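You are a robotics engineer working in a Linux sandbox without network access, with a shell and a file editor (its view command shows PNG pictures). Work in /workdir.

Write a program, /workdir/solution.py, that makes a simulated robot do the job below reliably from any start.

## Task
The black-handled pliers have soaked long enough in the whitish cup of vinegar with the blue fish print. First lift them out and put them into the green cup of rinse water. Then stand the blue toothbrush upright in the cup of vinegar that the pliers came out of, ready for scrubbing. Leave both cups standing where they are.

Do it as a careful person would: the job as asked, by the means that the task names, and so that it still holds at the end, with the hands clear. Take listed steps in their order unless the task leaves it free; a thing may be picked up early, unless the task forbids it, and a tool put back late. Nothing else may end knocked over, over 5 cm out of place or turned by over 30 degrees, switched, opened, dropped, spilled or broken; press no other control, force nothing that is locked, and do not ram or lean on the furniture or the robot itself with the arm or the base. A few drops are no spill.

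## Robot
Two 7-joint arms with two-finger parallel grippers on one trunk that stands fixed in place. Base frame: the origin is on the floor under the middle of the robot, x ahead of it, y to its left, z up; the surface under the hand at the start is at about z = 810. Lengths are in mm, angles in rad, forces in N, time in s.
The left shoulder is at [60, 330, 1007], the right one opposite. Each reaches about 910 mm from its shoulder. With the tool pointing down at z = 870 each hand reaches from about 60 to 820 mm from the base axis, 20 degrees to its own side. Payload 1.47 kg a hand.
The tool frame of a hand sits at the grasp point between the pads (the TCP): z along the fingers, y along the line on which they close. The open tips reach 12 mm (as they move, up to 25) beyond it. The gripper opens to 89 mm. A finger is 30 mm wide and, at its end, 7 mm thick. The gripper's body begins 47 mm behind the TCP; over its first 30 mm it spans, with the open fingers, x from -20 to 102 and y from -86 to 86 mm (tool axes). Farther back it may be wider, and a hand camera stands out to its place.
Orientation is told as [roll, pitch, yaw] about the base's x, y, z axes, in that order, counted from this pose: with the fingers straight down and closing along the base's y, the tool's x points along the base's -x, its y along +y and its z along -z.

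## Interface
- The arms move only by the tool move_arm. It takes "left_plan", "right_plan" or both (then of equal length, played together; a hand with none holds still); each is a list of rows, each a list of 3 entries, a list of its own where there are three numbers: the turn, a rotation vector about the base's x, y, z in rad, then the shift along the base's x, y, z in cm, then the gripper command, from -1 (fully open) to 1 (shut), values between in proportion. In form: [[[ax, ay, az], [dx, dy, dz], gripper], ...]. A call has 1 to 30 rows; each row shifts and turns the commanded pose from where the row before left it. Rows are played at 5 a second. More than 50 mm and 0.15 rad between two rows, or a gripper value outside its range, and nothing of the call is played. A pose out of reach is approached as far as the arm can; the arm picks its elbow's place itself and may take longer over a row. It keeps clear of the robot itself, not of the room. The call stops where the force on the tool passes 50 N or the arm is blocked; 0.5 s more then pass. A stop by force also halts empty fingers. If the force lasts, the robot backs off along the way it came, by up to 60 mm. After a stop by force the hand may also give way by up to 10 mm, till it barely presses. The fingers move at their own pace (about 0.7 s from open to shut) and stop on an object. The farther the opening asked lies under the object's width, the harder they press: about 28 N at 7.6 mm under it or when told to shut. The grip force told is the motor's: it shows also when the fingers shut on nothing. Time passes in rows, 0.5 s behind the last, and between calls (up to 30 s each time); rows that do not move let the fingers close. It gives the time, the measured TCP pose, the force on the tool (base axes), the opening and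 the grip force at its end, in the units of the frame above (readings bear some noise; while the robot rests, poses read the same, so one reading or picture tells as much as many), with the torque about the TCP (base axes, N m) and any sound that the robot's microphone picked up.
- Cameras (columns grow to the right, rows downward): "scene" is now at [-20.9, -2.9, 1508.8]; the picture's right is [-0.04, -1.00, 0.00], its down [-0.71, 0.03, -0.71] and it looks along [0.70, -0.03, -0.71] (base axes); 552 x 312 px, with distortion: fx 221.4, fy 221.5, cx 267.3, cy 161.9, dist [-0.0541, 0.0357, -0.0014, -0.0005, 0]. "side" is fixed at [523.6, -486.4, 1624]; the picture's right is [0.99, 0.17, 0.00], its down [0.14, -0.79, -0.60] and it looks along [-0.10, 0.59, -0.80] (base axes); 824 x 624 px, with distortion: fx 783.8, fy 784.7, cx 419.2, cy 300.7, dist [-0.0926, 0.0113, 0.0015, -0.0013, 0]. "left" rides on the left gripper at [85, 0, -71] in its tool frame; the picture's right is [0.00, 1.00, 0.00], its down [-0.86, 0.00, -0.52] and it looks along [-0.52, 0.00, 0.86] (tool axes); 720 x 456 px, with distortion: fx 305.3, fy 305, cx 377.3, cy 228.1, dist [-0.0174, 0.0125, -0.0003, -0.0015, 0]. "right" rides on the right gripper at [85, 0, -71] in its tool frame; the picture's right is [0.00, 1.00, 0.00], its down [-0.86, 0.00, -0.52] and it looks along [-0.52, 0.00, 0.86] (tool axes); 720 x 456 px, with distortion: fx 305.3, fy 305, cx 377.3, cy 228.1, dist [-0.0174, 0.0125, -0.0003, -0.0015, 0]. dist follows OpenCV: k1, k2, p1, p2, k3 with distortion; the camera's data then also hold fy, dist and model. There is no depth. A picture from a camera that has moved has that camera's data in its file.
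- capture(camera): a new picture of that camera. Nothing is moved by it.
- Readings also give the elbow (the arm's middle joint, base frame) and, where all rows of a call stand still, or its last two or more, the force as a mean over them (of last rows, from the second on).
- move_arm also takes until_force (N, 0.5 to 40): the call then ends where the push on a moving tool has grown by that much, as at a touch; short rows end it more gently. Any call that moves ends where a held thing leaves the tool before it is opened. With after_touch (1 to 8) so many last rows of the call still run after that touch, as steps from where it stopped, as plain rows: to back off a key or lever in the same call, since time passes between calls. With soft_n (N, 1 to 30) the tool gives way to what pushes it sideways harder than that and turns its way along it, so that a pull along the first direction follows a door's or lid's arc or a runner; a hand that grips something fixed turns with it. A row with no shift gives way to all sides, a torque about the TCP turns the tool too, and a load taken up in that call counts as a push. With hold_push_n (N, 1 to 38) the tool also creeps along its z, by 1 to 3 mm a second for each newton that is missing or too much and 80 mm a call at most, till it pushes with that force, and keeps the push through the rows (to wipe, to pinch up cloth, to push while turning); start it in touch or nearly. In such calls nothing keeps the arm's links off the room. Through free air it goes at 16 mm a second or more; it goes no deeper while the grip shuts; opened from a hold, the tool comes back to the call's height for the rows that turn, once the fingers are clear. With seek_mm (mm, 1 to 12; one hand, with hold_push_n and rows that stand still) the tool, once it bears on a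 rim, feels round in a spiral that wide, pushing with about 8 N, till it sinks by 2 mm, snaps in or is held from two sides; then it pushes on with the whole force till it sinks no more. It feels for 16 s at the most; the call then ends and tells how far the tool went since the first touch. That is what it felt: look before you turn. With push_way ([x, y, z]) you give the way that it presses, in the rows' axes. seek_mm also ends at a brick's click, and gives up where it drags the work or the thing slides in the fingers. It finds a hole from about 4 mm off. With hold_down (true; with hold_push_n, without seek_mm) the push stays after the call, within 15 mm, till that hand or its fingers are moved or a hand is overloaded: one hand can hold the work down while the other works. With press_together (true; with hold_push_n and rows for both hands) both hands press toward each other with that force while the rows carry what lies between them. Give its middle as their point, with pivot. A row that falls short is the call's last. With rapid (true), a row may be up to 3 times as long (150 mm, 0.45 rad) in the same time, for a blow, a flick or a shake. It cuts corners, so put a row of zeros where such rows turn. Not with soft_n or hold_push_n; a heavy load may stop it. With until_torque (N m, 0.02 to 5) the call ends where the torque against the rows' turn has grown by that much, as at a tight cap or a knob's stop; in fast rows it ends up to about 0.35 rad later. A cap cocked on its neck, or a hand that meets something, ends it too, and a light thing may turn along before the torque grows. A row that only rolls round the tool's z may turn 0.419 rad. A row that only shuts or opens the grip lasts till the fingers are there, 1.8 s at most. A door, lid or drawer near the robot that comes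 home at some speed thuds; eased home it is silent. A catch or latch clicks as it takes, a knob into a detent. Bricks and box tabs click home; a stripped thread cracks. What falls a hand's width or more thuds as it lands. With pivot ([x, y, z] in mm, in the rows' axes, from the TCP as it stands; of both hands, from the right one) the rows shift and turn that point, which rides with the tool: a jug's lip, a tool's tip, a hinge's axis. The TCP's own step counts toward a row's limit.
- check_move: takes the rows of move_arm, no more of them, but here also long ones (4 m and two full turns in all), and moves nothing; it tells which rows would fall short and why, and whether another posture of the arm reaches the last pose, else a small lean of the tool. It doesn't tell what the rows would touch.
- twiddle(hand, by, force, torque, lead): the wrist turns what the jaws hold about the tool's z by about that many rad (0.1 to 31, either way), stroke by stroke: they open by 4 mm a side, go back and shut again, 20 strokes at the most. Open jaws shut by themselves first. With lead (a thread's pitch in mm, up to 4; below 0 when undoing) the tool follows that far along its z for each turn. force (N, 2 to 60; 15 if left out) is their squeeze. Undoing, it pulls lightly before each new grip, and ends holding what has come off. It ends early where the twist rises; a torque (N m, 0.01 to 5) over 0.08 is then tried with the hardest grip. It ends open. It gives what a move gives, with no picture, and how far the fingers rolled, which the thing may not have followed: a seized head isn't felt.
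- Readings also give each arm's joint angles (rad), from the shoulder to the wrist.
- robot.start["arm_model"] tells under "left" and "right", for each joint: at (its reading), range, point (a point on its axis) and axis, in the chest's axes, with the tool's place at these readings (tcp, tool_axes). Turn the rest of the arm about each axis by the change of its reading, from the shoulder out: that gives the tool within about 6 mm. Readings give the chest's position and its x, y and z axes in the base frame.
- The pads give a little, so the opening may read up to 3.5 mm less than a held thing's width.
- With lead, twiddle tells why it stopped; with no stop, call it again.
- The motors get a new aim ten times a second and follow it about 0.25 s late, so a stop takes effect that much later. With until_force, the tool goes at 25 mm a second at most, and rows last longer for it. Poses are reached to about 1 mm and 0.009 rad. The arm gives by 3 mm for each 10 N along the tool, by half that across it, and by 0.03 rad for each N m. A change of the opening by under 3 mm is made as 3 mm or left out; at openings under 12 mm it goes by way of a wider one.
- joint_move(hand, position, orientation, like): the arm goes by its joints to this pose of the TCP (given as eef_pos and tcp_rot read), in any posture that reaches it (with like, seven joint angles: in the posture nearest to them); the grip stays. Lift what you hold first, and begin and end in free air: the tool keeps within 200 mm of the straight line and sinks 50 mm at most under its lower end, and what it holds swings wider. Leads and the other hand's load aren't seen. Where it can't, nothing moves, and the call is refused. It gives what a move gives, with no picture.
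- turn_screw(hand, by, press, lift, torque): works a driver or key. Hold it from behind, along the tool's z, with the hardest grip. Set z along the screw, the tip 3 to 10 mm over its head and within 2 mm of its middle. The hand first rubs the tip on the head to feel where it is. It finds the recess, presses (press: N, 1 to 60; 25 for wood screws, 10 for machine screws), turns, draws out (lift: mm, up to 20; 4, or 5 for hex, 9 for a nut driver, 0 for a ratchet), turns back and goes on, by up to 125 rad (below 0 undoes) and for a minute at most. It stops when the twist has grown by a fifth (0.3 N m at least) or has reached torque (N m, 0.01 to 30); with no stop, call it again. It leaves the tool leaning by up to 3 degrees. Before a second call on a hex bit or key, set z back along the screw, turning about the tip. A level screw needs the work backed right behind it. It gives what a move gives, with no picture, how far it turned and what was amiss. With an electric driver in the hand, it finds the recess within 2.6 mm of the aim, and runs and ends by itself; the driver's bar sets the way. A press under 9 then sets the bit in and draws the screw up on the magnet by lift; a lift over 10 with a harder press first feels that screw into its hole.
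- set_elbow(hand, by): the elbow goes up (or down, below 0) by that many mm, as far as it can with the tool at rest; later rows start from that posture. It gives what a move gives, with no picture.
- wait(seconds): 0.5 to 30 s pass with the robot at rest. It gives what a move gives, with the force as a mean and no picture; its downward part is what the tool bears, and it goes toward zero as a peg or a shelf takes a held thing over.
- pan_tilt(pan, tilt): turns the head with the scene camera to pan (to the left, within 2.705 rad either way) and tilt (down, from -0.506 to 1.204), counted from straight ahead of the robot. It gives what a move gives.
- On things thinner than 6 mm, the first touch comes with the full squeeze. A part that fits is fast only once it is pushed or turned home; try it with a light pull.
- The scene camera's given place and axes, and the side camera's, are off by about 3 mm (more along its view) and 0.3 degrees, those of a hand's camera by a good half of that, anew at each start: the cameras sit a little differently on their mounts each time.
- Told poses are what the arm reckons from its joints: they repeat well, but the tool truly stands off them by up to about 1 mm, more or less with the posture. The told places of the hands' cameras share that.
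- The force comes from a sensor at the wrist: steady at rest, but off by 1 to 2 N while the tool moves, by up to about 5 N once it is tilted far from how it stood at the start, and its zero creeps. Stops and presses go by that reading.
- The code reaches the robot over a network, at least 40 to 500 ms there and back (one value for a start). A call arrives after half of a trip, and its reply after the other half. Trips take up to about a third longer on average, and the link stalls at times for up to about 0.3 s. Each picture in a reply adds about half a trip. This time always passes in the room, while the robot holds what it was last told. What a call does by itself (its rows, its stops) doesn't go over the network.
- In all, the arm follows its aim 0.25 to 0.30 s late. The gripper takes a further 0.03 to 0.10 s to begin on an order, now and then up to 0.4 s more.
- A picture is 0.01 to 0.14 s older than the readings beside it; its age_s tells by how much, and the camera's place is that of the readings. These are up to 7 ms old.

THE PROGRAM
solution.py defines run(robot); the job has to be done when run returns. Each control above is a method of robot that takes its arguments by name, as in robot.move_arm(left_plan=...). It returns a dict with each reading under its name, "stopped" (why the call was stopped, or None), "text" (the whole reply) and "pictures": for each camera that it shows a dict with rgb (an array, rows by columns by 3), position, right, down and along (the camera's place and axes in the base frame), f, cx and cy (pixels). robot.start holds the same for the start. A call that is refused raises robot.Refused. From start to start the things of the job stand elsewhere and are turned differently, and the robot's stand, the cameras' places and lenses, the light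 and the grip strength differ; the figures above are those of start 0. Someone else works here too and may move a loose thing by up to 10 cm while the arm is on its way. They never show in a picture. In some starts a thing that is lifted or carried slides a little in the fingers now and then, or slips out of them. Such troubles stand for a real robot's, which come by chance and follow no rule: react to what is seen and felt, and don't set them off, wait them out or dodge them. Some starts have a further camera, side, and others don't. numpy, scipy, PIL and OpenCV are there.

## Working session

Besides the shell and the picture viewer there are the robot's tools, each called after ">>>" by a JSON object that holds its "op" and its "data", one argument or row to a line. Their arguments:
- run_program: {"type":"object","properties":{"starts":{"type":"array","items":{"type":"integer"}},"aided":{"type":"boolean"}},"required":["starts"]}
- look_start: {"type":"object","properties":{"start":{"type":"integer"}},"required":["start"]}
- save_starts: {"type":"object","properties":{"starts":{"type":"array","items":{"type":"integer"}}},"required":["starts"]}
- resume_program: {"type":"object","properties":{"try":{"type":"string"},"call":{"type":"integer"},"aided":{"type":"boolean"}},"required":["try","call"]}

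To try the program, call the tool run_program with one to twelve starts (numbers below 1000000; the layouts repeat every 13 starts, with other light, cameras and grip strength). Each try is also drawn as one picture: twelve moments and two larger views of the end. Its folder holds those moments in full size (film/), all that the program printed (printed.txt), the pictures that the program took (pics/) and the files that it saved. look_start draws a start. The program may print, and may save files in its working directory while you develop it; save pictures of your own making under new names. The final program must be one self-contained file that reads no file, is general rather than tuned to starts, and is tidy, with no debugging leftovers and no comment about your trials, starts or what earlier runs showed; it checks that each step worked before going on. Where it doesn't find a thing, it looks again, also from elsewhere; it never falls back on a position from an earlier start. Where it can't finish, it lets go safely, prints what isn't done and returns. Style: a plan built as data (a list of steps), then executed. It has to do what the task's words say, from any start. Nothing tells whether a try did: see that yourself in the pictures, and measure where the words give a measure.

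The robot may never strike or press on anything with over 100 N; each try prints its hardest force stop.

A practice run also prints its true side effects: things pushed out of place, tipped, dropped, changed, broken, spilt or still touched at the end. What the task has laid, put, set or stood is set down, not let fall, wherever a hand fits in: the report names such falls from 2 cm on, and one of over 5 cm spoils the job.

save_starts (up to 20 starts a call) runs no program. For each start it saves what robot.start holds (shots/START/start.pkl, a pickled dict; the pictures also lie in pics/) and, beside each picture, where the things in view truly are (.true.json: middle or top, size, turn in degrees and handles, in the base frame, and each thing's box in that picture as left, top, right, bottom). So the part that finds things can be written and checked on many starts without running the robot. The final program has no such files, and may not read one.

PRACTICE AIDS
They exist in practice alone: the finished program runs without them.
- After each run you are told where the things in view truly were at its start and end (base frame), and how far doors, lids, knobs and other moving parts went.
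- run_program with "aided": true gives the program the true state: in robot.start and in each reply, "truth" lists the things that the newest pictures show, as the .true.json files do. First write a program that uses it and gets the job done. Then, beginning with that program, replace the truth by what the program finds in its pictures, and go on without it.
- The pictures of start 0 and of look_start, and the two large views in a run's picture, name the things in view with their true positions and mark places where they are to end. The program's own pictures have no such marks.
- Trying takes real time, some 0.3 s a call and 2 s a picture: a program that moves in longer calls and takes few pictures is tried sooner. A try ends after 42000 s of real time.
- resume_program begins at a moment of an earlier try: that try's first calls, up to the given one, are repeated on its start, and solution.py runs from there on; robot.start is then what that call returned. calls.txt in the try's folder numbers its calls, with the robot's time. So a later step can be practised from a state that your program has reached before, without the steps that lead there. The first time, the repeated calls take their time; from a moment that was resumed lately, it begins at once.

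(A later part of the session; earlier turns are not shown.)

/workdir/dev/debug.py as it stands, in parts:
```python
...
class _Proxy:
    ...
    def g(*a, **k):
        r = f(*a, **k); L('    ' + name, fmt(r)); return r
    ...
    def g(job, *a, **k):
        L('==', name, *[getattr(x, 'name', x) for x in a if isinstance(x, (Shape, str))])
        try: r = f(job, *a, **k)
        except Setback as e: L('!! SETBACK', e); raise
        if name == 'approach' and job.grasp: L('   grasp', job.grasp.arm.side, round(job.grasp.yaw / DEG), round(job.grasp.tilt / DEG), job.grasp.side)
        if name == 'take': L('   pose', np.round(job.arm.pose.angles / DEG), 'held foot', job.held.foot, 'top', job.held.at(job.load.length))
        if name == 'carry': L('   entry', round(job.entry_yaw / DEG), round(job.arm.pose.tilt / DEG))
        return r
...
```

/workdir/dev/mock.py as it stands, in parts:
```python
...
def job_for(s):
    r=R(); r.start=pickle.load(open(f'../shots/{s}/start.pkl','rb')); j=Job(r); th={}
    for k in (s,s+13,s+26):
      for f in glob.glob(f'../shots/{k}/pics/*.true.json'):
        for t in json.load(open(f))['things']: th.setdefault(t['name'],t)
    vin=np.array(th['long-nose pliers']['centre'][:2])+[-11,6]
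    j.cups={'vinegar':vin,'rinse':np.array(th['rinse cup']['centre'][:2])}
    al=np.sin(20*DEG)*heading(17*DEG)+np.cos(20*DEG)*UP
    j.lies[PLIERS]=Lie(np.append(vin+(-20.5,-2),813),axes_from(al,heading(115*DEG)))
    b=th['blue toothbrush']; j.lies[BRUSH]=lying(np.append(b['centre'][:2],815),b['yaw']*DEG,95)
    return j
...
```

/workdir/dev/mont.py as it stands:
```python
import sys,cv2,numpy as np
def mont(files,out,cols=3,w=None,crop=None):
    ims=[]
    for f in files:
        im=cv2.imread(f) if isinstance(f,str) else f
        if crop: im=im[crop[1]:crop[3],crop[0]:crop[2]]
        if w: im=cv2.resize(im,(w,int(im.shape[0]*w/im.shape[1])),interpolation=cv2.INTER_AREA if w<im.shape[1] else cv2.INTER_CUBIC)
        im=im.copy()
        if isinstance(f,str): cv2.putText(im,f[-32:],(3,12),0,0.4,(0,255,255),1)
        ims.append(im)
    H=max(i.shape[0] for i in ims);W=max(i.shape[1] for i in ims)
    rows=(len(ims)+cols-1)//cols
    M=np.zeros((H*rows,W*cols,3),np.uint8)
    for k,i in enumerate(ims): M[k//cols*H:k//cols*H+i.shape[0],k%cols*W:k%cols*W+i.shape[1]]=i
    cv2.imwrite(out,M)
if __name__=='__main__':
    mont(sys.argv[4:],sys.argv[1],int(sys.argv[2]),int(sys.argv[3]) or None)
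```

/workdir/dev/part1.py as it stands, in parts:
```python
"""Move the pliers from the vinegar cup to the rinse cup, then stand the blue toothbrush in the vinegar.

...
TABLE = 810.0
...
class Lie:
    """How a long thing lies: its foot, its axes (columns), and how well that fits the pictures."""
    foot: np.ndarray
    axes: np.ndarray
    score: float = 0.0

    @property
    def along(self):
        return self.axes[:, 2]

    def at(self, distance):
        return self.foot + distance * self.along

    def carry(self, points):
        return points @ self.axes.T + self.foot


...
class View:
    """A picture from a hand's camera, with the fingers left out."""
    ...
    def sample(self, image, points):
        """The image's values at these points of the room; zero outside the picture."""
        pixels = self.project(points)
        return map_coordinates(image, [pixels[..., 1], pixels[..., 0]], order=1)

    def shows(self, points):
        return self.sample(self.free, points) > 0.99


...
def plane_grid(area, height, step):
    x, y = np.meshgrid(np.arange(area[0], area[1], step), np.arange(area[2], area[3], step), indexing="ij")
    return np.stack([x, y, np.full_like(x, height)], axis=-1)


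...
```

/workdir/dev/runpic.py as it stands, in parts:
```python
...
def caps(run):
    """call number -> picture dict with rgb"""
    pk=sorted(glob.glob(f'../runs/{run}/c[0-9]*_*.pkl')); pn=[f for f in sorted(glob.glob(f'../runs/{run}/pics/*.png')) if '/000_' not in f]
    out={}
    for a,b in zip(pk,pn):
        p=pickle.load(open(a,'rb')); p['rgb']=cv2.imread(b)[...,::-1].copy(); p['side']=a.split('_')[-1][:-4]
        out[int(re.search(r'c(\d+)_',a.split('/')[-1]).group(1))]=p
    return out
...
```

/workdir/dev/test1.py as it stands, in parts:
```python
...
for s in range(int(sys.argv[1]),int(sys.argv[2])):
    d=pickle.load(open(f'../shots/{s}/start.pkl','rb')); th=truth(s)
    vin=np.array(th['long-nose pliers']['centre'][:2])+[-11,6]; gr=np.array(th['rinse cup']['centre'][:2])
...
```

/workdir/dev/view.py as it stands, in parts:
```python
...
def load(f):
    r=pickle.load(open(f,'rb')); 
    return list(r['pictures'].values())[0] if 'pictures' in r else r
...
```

```bash
cd /workdir; cut -c1-230 runs/018_start10/log.txt | sed -n '/find toothbrush/,$p' | grep -v 'find_lying\|capture left $'
```

```text
== find toothbrush
  33 t64.6 l rows 6 [307.5, 130.0, 984.8] F[-0.6, 0.4, -0.3] w25.7   
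== approach toothbrush vinegar
  36 t72.0 l rows 26 [382.0, -0.8, 899.9] F[-0.3, -0.4, 0.6] w25.7   
   grasp left 278 -30 [1.  0.1 0. ]
== take toothbrush
  38 t74.3 l rows 4 [381.6, 0.4, 861.6] F[-0.5, -0.1, 0.5] w25.7  blue[381,149,818]y-80t0 
!! SETBACK the toothbrush did not show under the hand
== recover
  40 t78.1 l rows 11 [381.6, 0.5, 1068.2] F[0.0, 0.5, 0.0] w25.7   
== find toothbrush
  42 t83.9 l rows 23 [305.4, 132.0, 985.1] F[-0.4, 0.2, 0.7] w25.7   
== approach toothbrush vinegar
  45 t91.0 l rows 26 [391.5, 94.2, 897.0] F[-0.3, 0.1, 0.3] w25.7   
   grasp left 280 -8 [1.  0.2 0. ]
== take toothbrush
  47 t93.3 l rows 4 [391.0, 94.7, 859.6] F[-0.3, 0.0, 0.4] w25.7   
  49 t95.3 l rows 2 [391.9, 94.5, 848.5] F[-0.2, 0.0, -0.2] w25.7   
  50 t98.2 l rows 10 [391.2, 94.3, 837.2] F[-0.3, 0.4, 0.6] w25.7   stopped in row 10 (left hand): the force on the tool changed by as much as was asked; the commanded pose now l
  51 t99.3 l rows 1 [391.2, 94.0, 837.2] F[0.1, 0.1, 0.8] w25.7   
  53 t102.1 l rows 4 [391.2, 94.1, 837.4] F[0.1, 0.0, 0.7] w12.5  blue[381,149,819]y-80t1 
   pose [280.  -8.   0.] held foot [145.7   0.   43. ] top [-40.5  -0.2  17. ]
== lift toothbrush
  54 t103.5 l rows 3 [390.7, 94.4, 852.1] F[-0.3, 0.2, 0.1] w12.5  blue[381,149,833]y-80t1 
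  55 t105.0 l rows 3 [391.1, 94.2, 897.9] F[-0.1, -0.1, 0.1] w0.0  blue[382,133,818]y-82t1 stopped in row 3 (left hand): the held thing left the tool; the commanded pose is now the measured one
!! SETBACK the left arm was stopped: stopped in row 3 (left hand): the held thing left the tool; the commanded pose is now the measured one
== recover
  56 t106.4 l rows 1 [391.2, 94.1, 898.0] F[-0.2, 0.0, -0.2] w24.0  blue[380,132,818]y-82t11 
  57 t109.2 l rows 9 [391.4, 94.5, 1065.9] F[-0.1, 0.1, 0.3] w24.0   
== find toothbrush
  59 t114.8 l rows 22 [429.2, 82.9, 1053.6] F[-0.4, 0.0, -0.3] w24.0   
    cups G[498.6  37.6]0.74
    find_in_cup foot[0. 0. 0.] lean 0 az 0 s0.00
  62 t118.3 l rows 7 [619.8, 181.7, 1054.8] F[0.1, 0.2, 0.4] w24.0   
    cups W[697.9 160.1]0.97
    find_in_cup foot[0. 0. 0.] lean 0 az 0 s0.00
  65 t121.9 l rows 7 [417.9, 136.4, 1148.7] F[-0.3, -0.5, -0.6] w24.0   
    cups W[697.2 160. ]0.91 G[498.7  36.7]0.64
    cups W[697.2 160. ]0.91 G[498.7  36.7]0.64
  68 t126.3 l rows 7 [307.8, 188.3, 986.1] F[-0.3, 0.1, 0.1] w24.0   
== approach toothbrush vinegar
  71 t133.5 l rows 26 [388.7, 78.5, 897.0] F[-0.1, -0.1, 0.4] w24.0   
   grasp left 277 -8 [1.  0.1 0. ]
== take toothbrush
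  73 t135.8 l rows 4 [388.4, 78.7, 858.8] F[-0.1, 0.1, 0.1] w24.0   
  75 t137.8 l rows 2 [388.7, 77.5, 849.0] F[0.0, 0.1, 0.2] w24.0   
  76 t140.6 l rows 10 [389.2, 77.6, 837.0] F[-0.3, -0.2, 0.2] w24.0   stopped in row 10 (left hand): the force on the tool changed by as much as was asked; the commanded pose now l
  77 t141.7 l rows 1 [389.2, 77.7, 837.0] F[0.0, 0.2, 0.4] w24.0   
  79 t145.0 l rows 4 [389.3, 77.7, 837.1] F[0.0, 0.1, 0.3] w12.5  blue[381,132,818]y-82t10 
   pose [278.  -8.  -0.] held foot [146.4   0.3  42.6] top [-39.8  -0.9  16.8]
== lift toothbrush
  80 t146.4 l rows 3 [389.1, 77.8, 852.9] F[-0.7, 0.3, 0.0] w12.5  blue[381,132,834]y-82t10 
  81 t147.9 l rows 3 [388.7, 78.0, 896.7] F[-0.2, 0.1, -0.5] w12.5  blue[381,133,878]y-82t10 
  82 capture left blue[381,132,878]y-82t10
    find_held foot[369.7 227.6 882.2] lean 93 az -83 s0.86
== carry toothbrush vinegar
!! SETBACK the vinegar cup is out of reach with the toothbrush
== recover
  83 t151.2 l rows 9 [388.9, 77.7, 1065.4] F[-0.5, 0.2, -0.4] w12.5  blue[381,132,1047]y-82t10 
== carry toothbrush vinegar
!! SETBACK the vinegar cup is out of reach with the toothbrush
== recover
  84 t152.2 l rows 1 [388.8, 78.0, 1065.7] F[-0.4, 0.4, -0.6] w12.5  blue[381,133,1047]y-82t10 
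== carry toothbrush vinegar
!! SETBACK the vinegar cup is out of reach with the toothbrush
== recover
  85 t153.3 l rows 1 [388.9, 77.9, 1066.6] F[-0.3, -0.1, -0.3] w12.5  blue[381,132,1048]y-82t10 
== put_back
  87 t156.1 l rows 8 [389.0, 77.8, 897.0] F[-0.3, 0.1, 0.1] w12.5  blue[381,132,878]y-82t10 
  88 t159.5 l rows 13 [389.7, 77.5, 837.2] F[-0.9, 0.6, 1.9] w12.0  blue[382,131,819]y-82t7 
== release toothbrush
  89 t161.0 l rows 3 [389.6, 77.2, 837.0] F[-0.9, 0.1, 2.4] w25.7  blue[382,131,818]y-82t11 
  90 t164.4 l rows 13 [389.6, 73.9, 1065.3] F[0.0, -0.1, -0.1] w25.7   
== find toothbrush
  92 t170.2 l rows 23 [309.9, 187.4, 988.9] F[-0.1, -0.1, -0.2] w25.7   
== approach toothbrush vinegar
  95 t178.2 l rows 26 [390.2, 75.4, 898.1] F[-0.3, 0.1, 0.3] w25.7   
   grasp left 277 -8 [1.  0.1 0. ]
== take toothbrush
  97 t181.3 l rows 4 [390.2, 76.3, 859.0] F[-0.3, 0.3, 0.0] w25.7   
  99 t183.3 l rows 2 [390.3, 76.2, 849.8] F[-0.3, 0.1, 0.1] w25.7   
  100 t186.4 l rows 11 [389.8, 75.9, 836.8] F[-0.3, 0.1, 0.6] w25.7   stopped in row 11 (left hand): the force on the tool changed by as much as was asked; the commanded pose now l
  101 t187.4 l rows 1 [391.1, 75.2, 837.4] F[-0.3, 0.4, 0.9] w25.9   
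  103 t190.2 l rows 4 [390.9, 75.3, 837.4] F[-0.2, -0.1, 0.3] w12.5   
   pose [278.  -8.   0.] held foot [146.6   0.   43.7] top [-39.5  -1.1  16.9]
== lift toothbrush
  104 t191.7 l rows 3 [390.7, 75.8, 852.4] F[0.0, 0.1, 0.1] w12.5  blue[382,131,834]y-82t11 
  105 t193.4 l rows 3 [391.1, 75.2, 898.1] F[-0.4, 0.0, -0.1] w0.0  blue[384,115,818]y-82t11 stopped in row 3 (left hand): the held thing left the tool; the commanded pose is now the measured one
!! SETBACK the left arm was stopped: stopped in row 3 (left hand): the held thing left the tool; the commanded pose is now the measured one
== recover
  106 t194.7 l rows 1 [391.1, 75.3, 897.9] F[-0.4, 0.0, -0.1] w24.0   
  107 t197.3 l rows 9 [390.8, 75.2, 1066.0] F[-0.4, 0.2, 0.1] w24.0   
== find toothbrush
  109 t202.9 l rows 22 [430.5, 83.1, 1054.0] F[-0.4, -0.1, 0.1] w24.0   
    cups G[498.4  37.8]0.75
    find_in_cup foot[0. 0. 0.] lean 0 az 0 s0.00
  112 t206.4 l rows 7 [618.0, 181.9, 1055.1] F[-0.3, -0.2, 0.0] w24.0   
    cups W[697.6 160.2]0.97
    find_in_cup foot[0. 0. 0.] lean 0 az 0 s0.00
  115 t209.8 l rows 7 [418.4, 135.4, 1148.9] F[-0.5, 0.1, 0.0] w24.0   
    cups W[697.  159.8]0.91 G[498.5  36.5]0.65
    cups W[697.  159.8]0.91 G[498.5  36.5]0.65
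  118 t213.6 l rows 7 [313.1, 172.8, 984.4] F[-0.1, -0.2, 0.1] w24.0   
== approach toothbrush vinegar
!! SETBACK no grasp of the toothbrush is in reach
== recover
  120 t216.2 l rows 5 [312.9, 172.5, 1067.6] F[-0.3, 0.1, -0.1] w24.0   
== find toothbrush
  122 t218.2 l rows 4 [313.0, 174.6, 985.6] F[0.0, -0.3, 0.0] w24.0   
== approach toothbrush vinegar
!! SETBACK no grasp of the toothbrush is in reach
== recover
  124 t220.8 l rows 5 [312.3, 174.4, 1067.3] F[-0.1, -0.2, 0.0] w24.0   
== give_up
  125 t221.8 l rows 1 [312.4, 174.5, 1067.1] F[-0.1, -0.2, 0.0] w24.0   
== clear_hands
  127 t225.0 l rows 10 [260.4, 480.3, 1200.7] F[-0.3, -0.2, 0.0] w24.0   
```

```bash
cd /workdir; cut -c1-200 runs/018_start19/log.txt | sed -n '/take toothbrush/,/find toothbrush/p' | grep -v 'find_lying\|capture left $' | head -40; for s in 8 11 13; do grep -o 'blue\[[^ ]*' runs/018_start$s/log.txt | head -4 | tr '\n' ' '; echo; done; grep -h 'w1[0-9]\.' runs/01[78]_*/log.txt | grep 'rows 4 ' | grep -o 'w1[0-9.]*' | tr '\n' ' '
```

```text
== take toothbrush
  38 t69.0 l rows 4 [581.8, 184.5, 859.4] F[0.2, 0.0, 0.0] w25.5   
  40 t70.8 l rows 2 [581.3, 182.8, 851.1] F[0.4, 0.2, 0.4] w25.5   
  41 t73.9 l rows 11 [581.6, 182.9, 837.9] F[-0.1, 0.1, 0.3] w25.5   stopped in row 11 (left hand): the force on the tool changed by as much as was asked; the commanded pose now l
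  42 t74.9 l rows 1 [580.7, 182.9, 837.8] F[0.0, 0.2, -0.1] w25.5   
  44 t77.2 l rows 4 [580.7, 183.0, 838.0] F[0.0, 0.1, 0.1] w12.3  blue[597,238,819]y-106t1 
   pose [254. -15.  -0.] held foot [143.    1.5  61.5] top [-38.8  -0.6  13.6]
== lift toothbrush
  45 t78.6 l rows 3 [580.9, 183.4, 853.4] F[0.2, 0.2, -0.3] w12.3  blue[598,238,834]y-106t1 
  46 t79.9 l rows 3 [580.9, 182.9, 898.0] F[0.1, 0.1, -0.3] w12.3  blue[598,238,879]y-107t1 
    find_held foot[625.6 330.6 882.1] lean 93 az -107 s0.87
== carry toothbrush vinegar
  49 t82.2 l rows 30 [580.6, 183.1, 1012.8] F[0.1, 0.1, -0.1] w0.0  blue[577,169,818]y-106t0 stopped in row 5 (left hand): the held thing left the tool; the commanded pose is now the measured one
!! SETBACK the left arm was stopped: stopped in row 5 (left hand): the held thing left the tool; the commanded pose is now the measured one
== recover
  50 t83.7 l rows 1 [580.8, 183.0, 1013.1] F[0.4, 0.2, 0.1] w24.1   
  51 t85.1 l rows 3 [581.0, 183.5, 1066.4] F[0.4, 0.1, -0.2] w24.1   
== find toothbrush
== take toothbrush
  67 t109.0 l rows 4 [558.2, 100.7, 861.8] F[0.5, 0.5, 0.3] w24.1   
  69 t110.7 l rows 2 [557.7, 100.1, 851.0] F[0.2, 0.3, 0.2] w24.1   
  70 t113.8 l rows 11 [558.7, 100.1, 838.4] F[0.6, 0.3, 0.6] w24.1   stopped in row 11 (left hand): the force on the tool changed by as much as was asked; the commanded pose now l
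  71 t114.7 l rows 1 [558.7, 100.1, 838.4] F[0.5, 0.3, 0.2] w24.1   
  73 t117.3 l rows 4 [558.8, 99.6, 838.5] F[0.4, 0.2, 0.0] w12.3  blue[578,169,818]y-105t1 
   pose [254. -45.  -0.] held foot [103.7  -0.6 136.6] top [-29.4  -1.2   3.9]
== lift toothbrush
  74 t118.7 l rows 3 [558.8, 99.5, 853.8] F[0.3, 0.4, -0.1] w12.3  blue[578,169,834]y-105t1 
  75 t120.0 l rows 3 [558.5, 99.1, 898.3] F[0.4, 0.1, -0.1] w12.0  blue[577,167,878]y-105t2 
  76 capture left blue[577,168,878]y-105t2
    find_held foot[603.7 263.3 873.3] lean 89 az -106 s0.86
== carry toothbrush vinegar
  78 t127.5 l rows 30 [452.8, 156.0, 1134.0] F[0.1, -0.1, -0.2] w12.0  blue[484,143,1070]y158t46 
  79 t135.0 l rows 30 [605.8, 97.8, 1164.1] F[-0.1, 0.0, 0.1] w11.2  blue[612,96,1094]y15t78 
  80 t136.4 l rows 3 [655.6, 76.6, 1140.8] F[-0.5, 0.3, 0.5] w11.2  blue[676,77,1073]y104t90 
   entry 8 45
== lower toothbrush vinegar
  81 capture left blue[676,77,1073]y99t90
    find_held foot[683.2  77.6 973.4] lean 2 az 164 s0.86
  82 capture right blue[676,77,1073]y98t90
== watch vinegar
blue[471,135,818]y23t0 blue[426,97,818]y21t0 blue[426,97,819]y22t1 blue[426,97,834]y22t1 
blue[477,289,818]y52t0 blue[546,266,818]y47t11 blue[546,266,818]y47t9 blue[546,266,834]y47t9 
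blue[448,-2,818]y13t0 blue[492,64,818]y18t0 
w12.4 w12.2 w12.0 w12.0 w12.0 w12.5 w12.5 w12.5 w11.8 w12.5 w12.4 w12.1 w12.3 w12.3 w12.4 w12.4 
```

```bash
cd /workdir/dev; cat > top.py <<'E'
import pickle,json,glob,numpy as np,cv2
from mont import mont
from part1 import *
ims=[]
for s in range(12):
    d=pickle.load(open(f'../shots/{s}/start.pkl','rb')); g=plane_grid((150,1050,-600,650),TABLE,2.5)[::-1,::-1]
    acc=np.zeros(g.shape); w=np.zeros(g.shape[:2])
    for h in ('right','left'):
        v=View(d['pictures'][h],88.8); sh=v.shows(g)
        im=np.dstack([v.sample(v.rgb[...,c],g) for c in (2,1,0)]); acc[sh]=im[sh]
    im=np.clip(acc*220,0,255).astype(np.uint8).copy(); th={}
    for k in (s,s+13,s+26):
        for f in glob.glob(f'../shots/{k}/pics/*.true.json'):
            for t in json.load(open(f))['things']: th.setdefault(t['name'],t)
    P=lambda x,y:(int((650-y)/2.5),int((1050-x)/2.5))
    for n,t in th.items():
        c=t.get('centre',t.get('top'))
        if c[2]>790: cv2.circle(im,P(*c[:2]),3,(0,0,255),-1)
    b=th['blue toothbrush']; cv2.circle(im,P(*b['centre'][:2]),40,(255,0,0),1)
    for x in (400,600,800): cv2.line(im,P(x,650),P(x,-600),(0,255,255),1)
    cv2.line(im,P(150,0),P(1050,0),(0,255,255),1); cv2.putText(im,str(s),(5,20),0,0.7,(0,255,0),2); ims.append(im)
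mont(ims,'m1.png',4,480)
print(sorted(th))
E
python3 top.py
```

```text
['blue toothbrush', 'fish print cup', 'long-nose pliers', 'pliers handle', 'rinse cup', 'soak cup']
```

View /workdir/dev/m1.png

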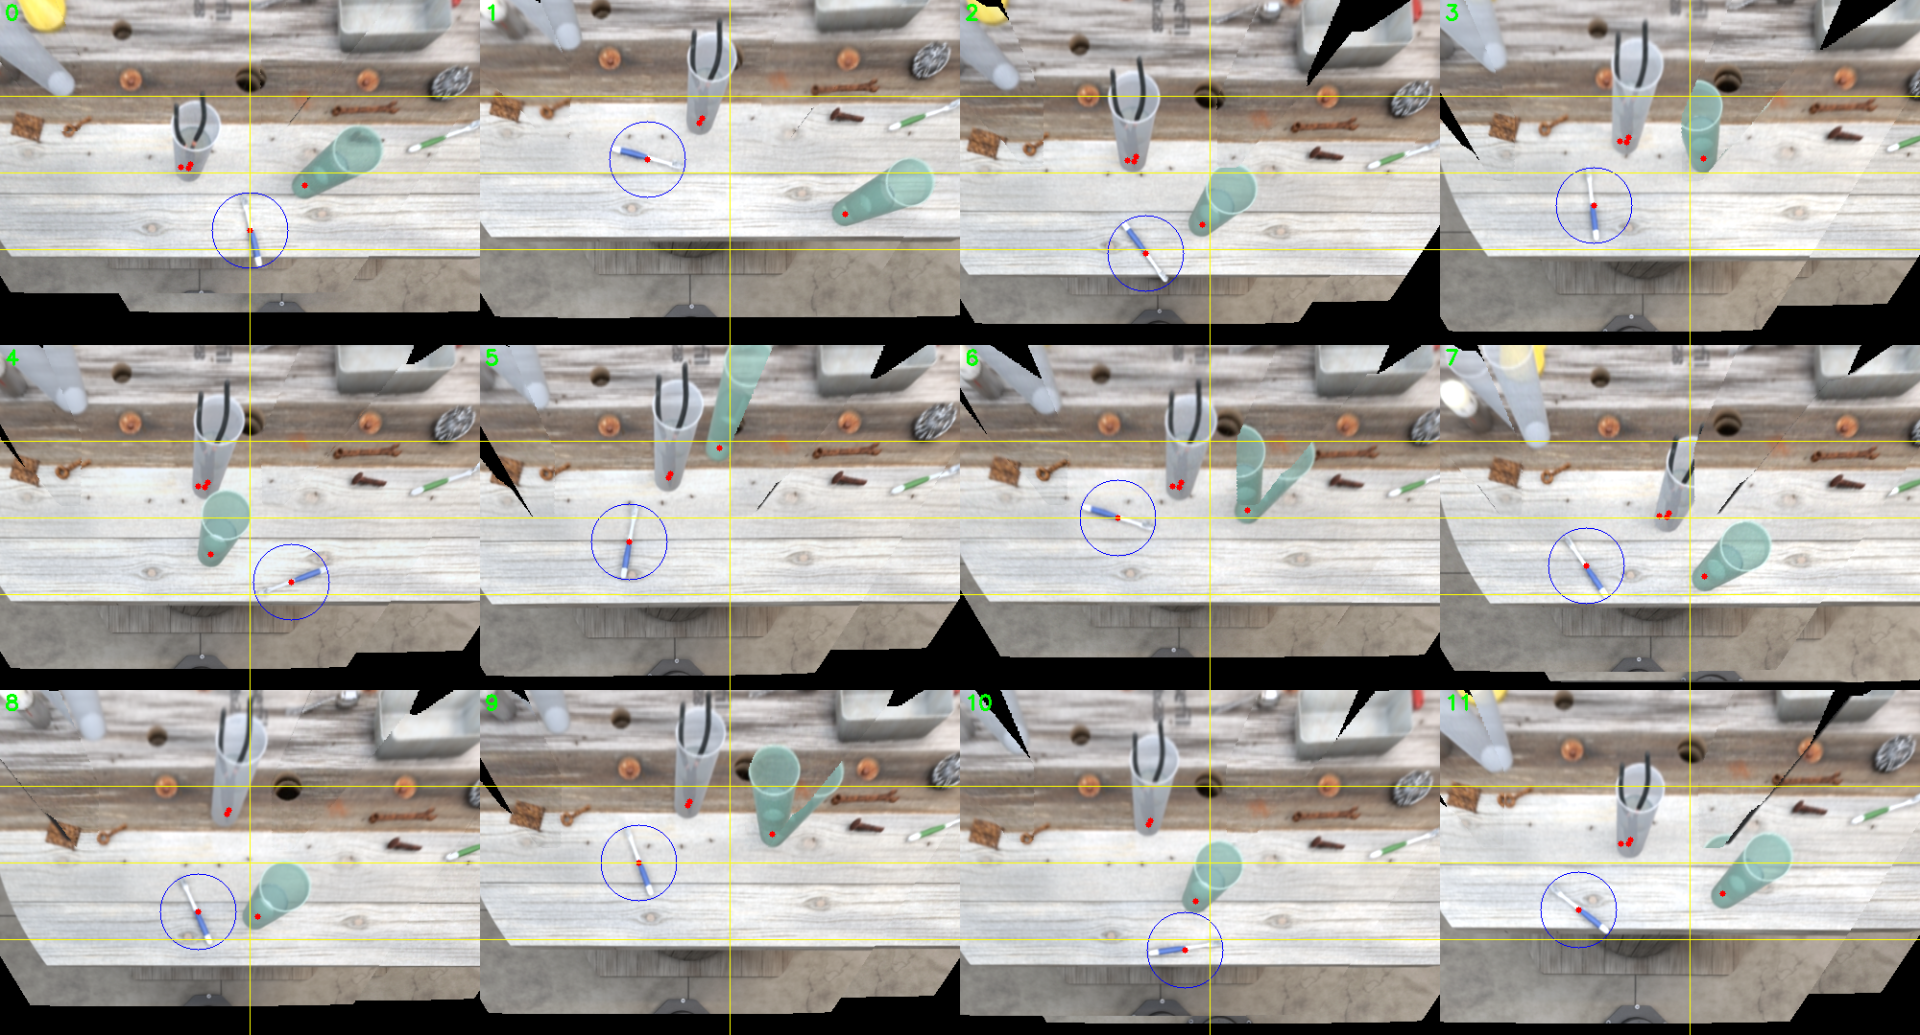

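```bash
cd /workdir/dev; cat > top2.py <<'E'
import pickle,json,glob,numpy as np,cv2,runpic as R
from mont import mont
from part1 import *
ims=[]; ps=[]
for s in (0,3,5,8,14,20,24,37):
    d=pickle.load(open(f'../shots/{s}/start.pkl','rb')); ps.append((d['pictures']['left' if s%2 else 'right'],88.8))
for run,k in (('017_start7',73),('017_start7',76),('018_start10',66),('018_start19',60)):
    c=R.caps(run); k=min(c,key=lambda j:abs(j-k)); ps.append((c[k],c[k]['opening']))
for p,o in ps:
    v=View(p,o); lv=cv2.medianBlur(v.rgb.min(axis=2),5); im=np.ascontiguousarray(p['rgb'][...,::-1]).copy()
    im[(lv>0.62)]=(0,200,255); im[lv>0.70]=(0,200,0); im[lv>0.78]=(0,100,0); ims.append(im)
mont(ims,'m1.png',4,480)
E
python3 top2.py
```

```text
(no output)
```

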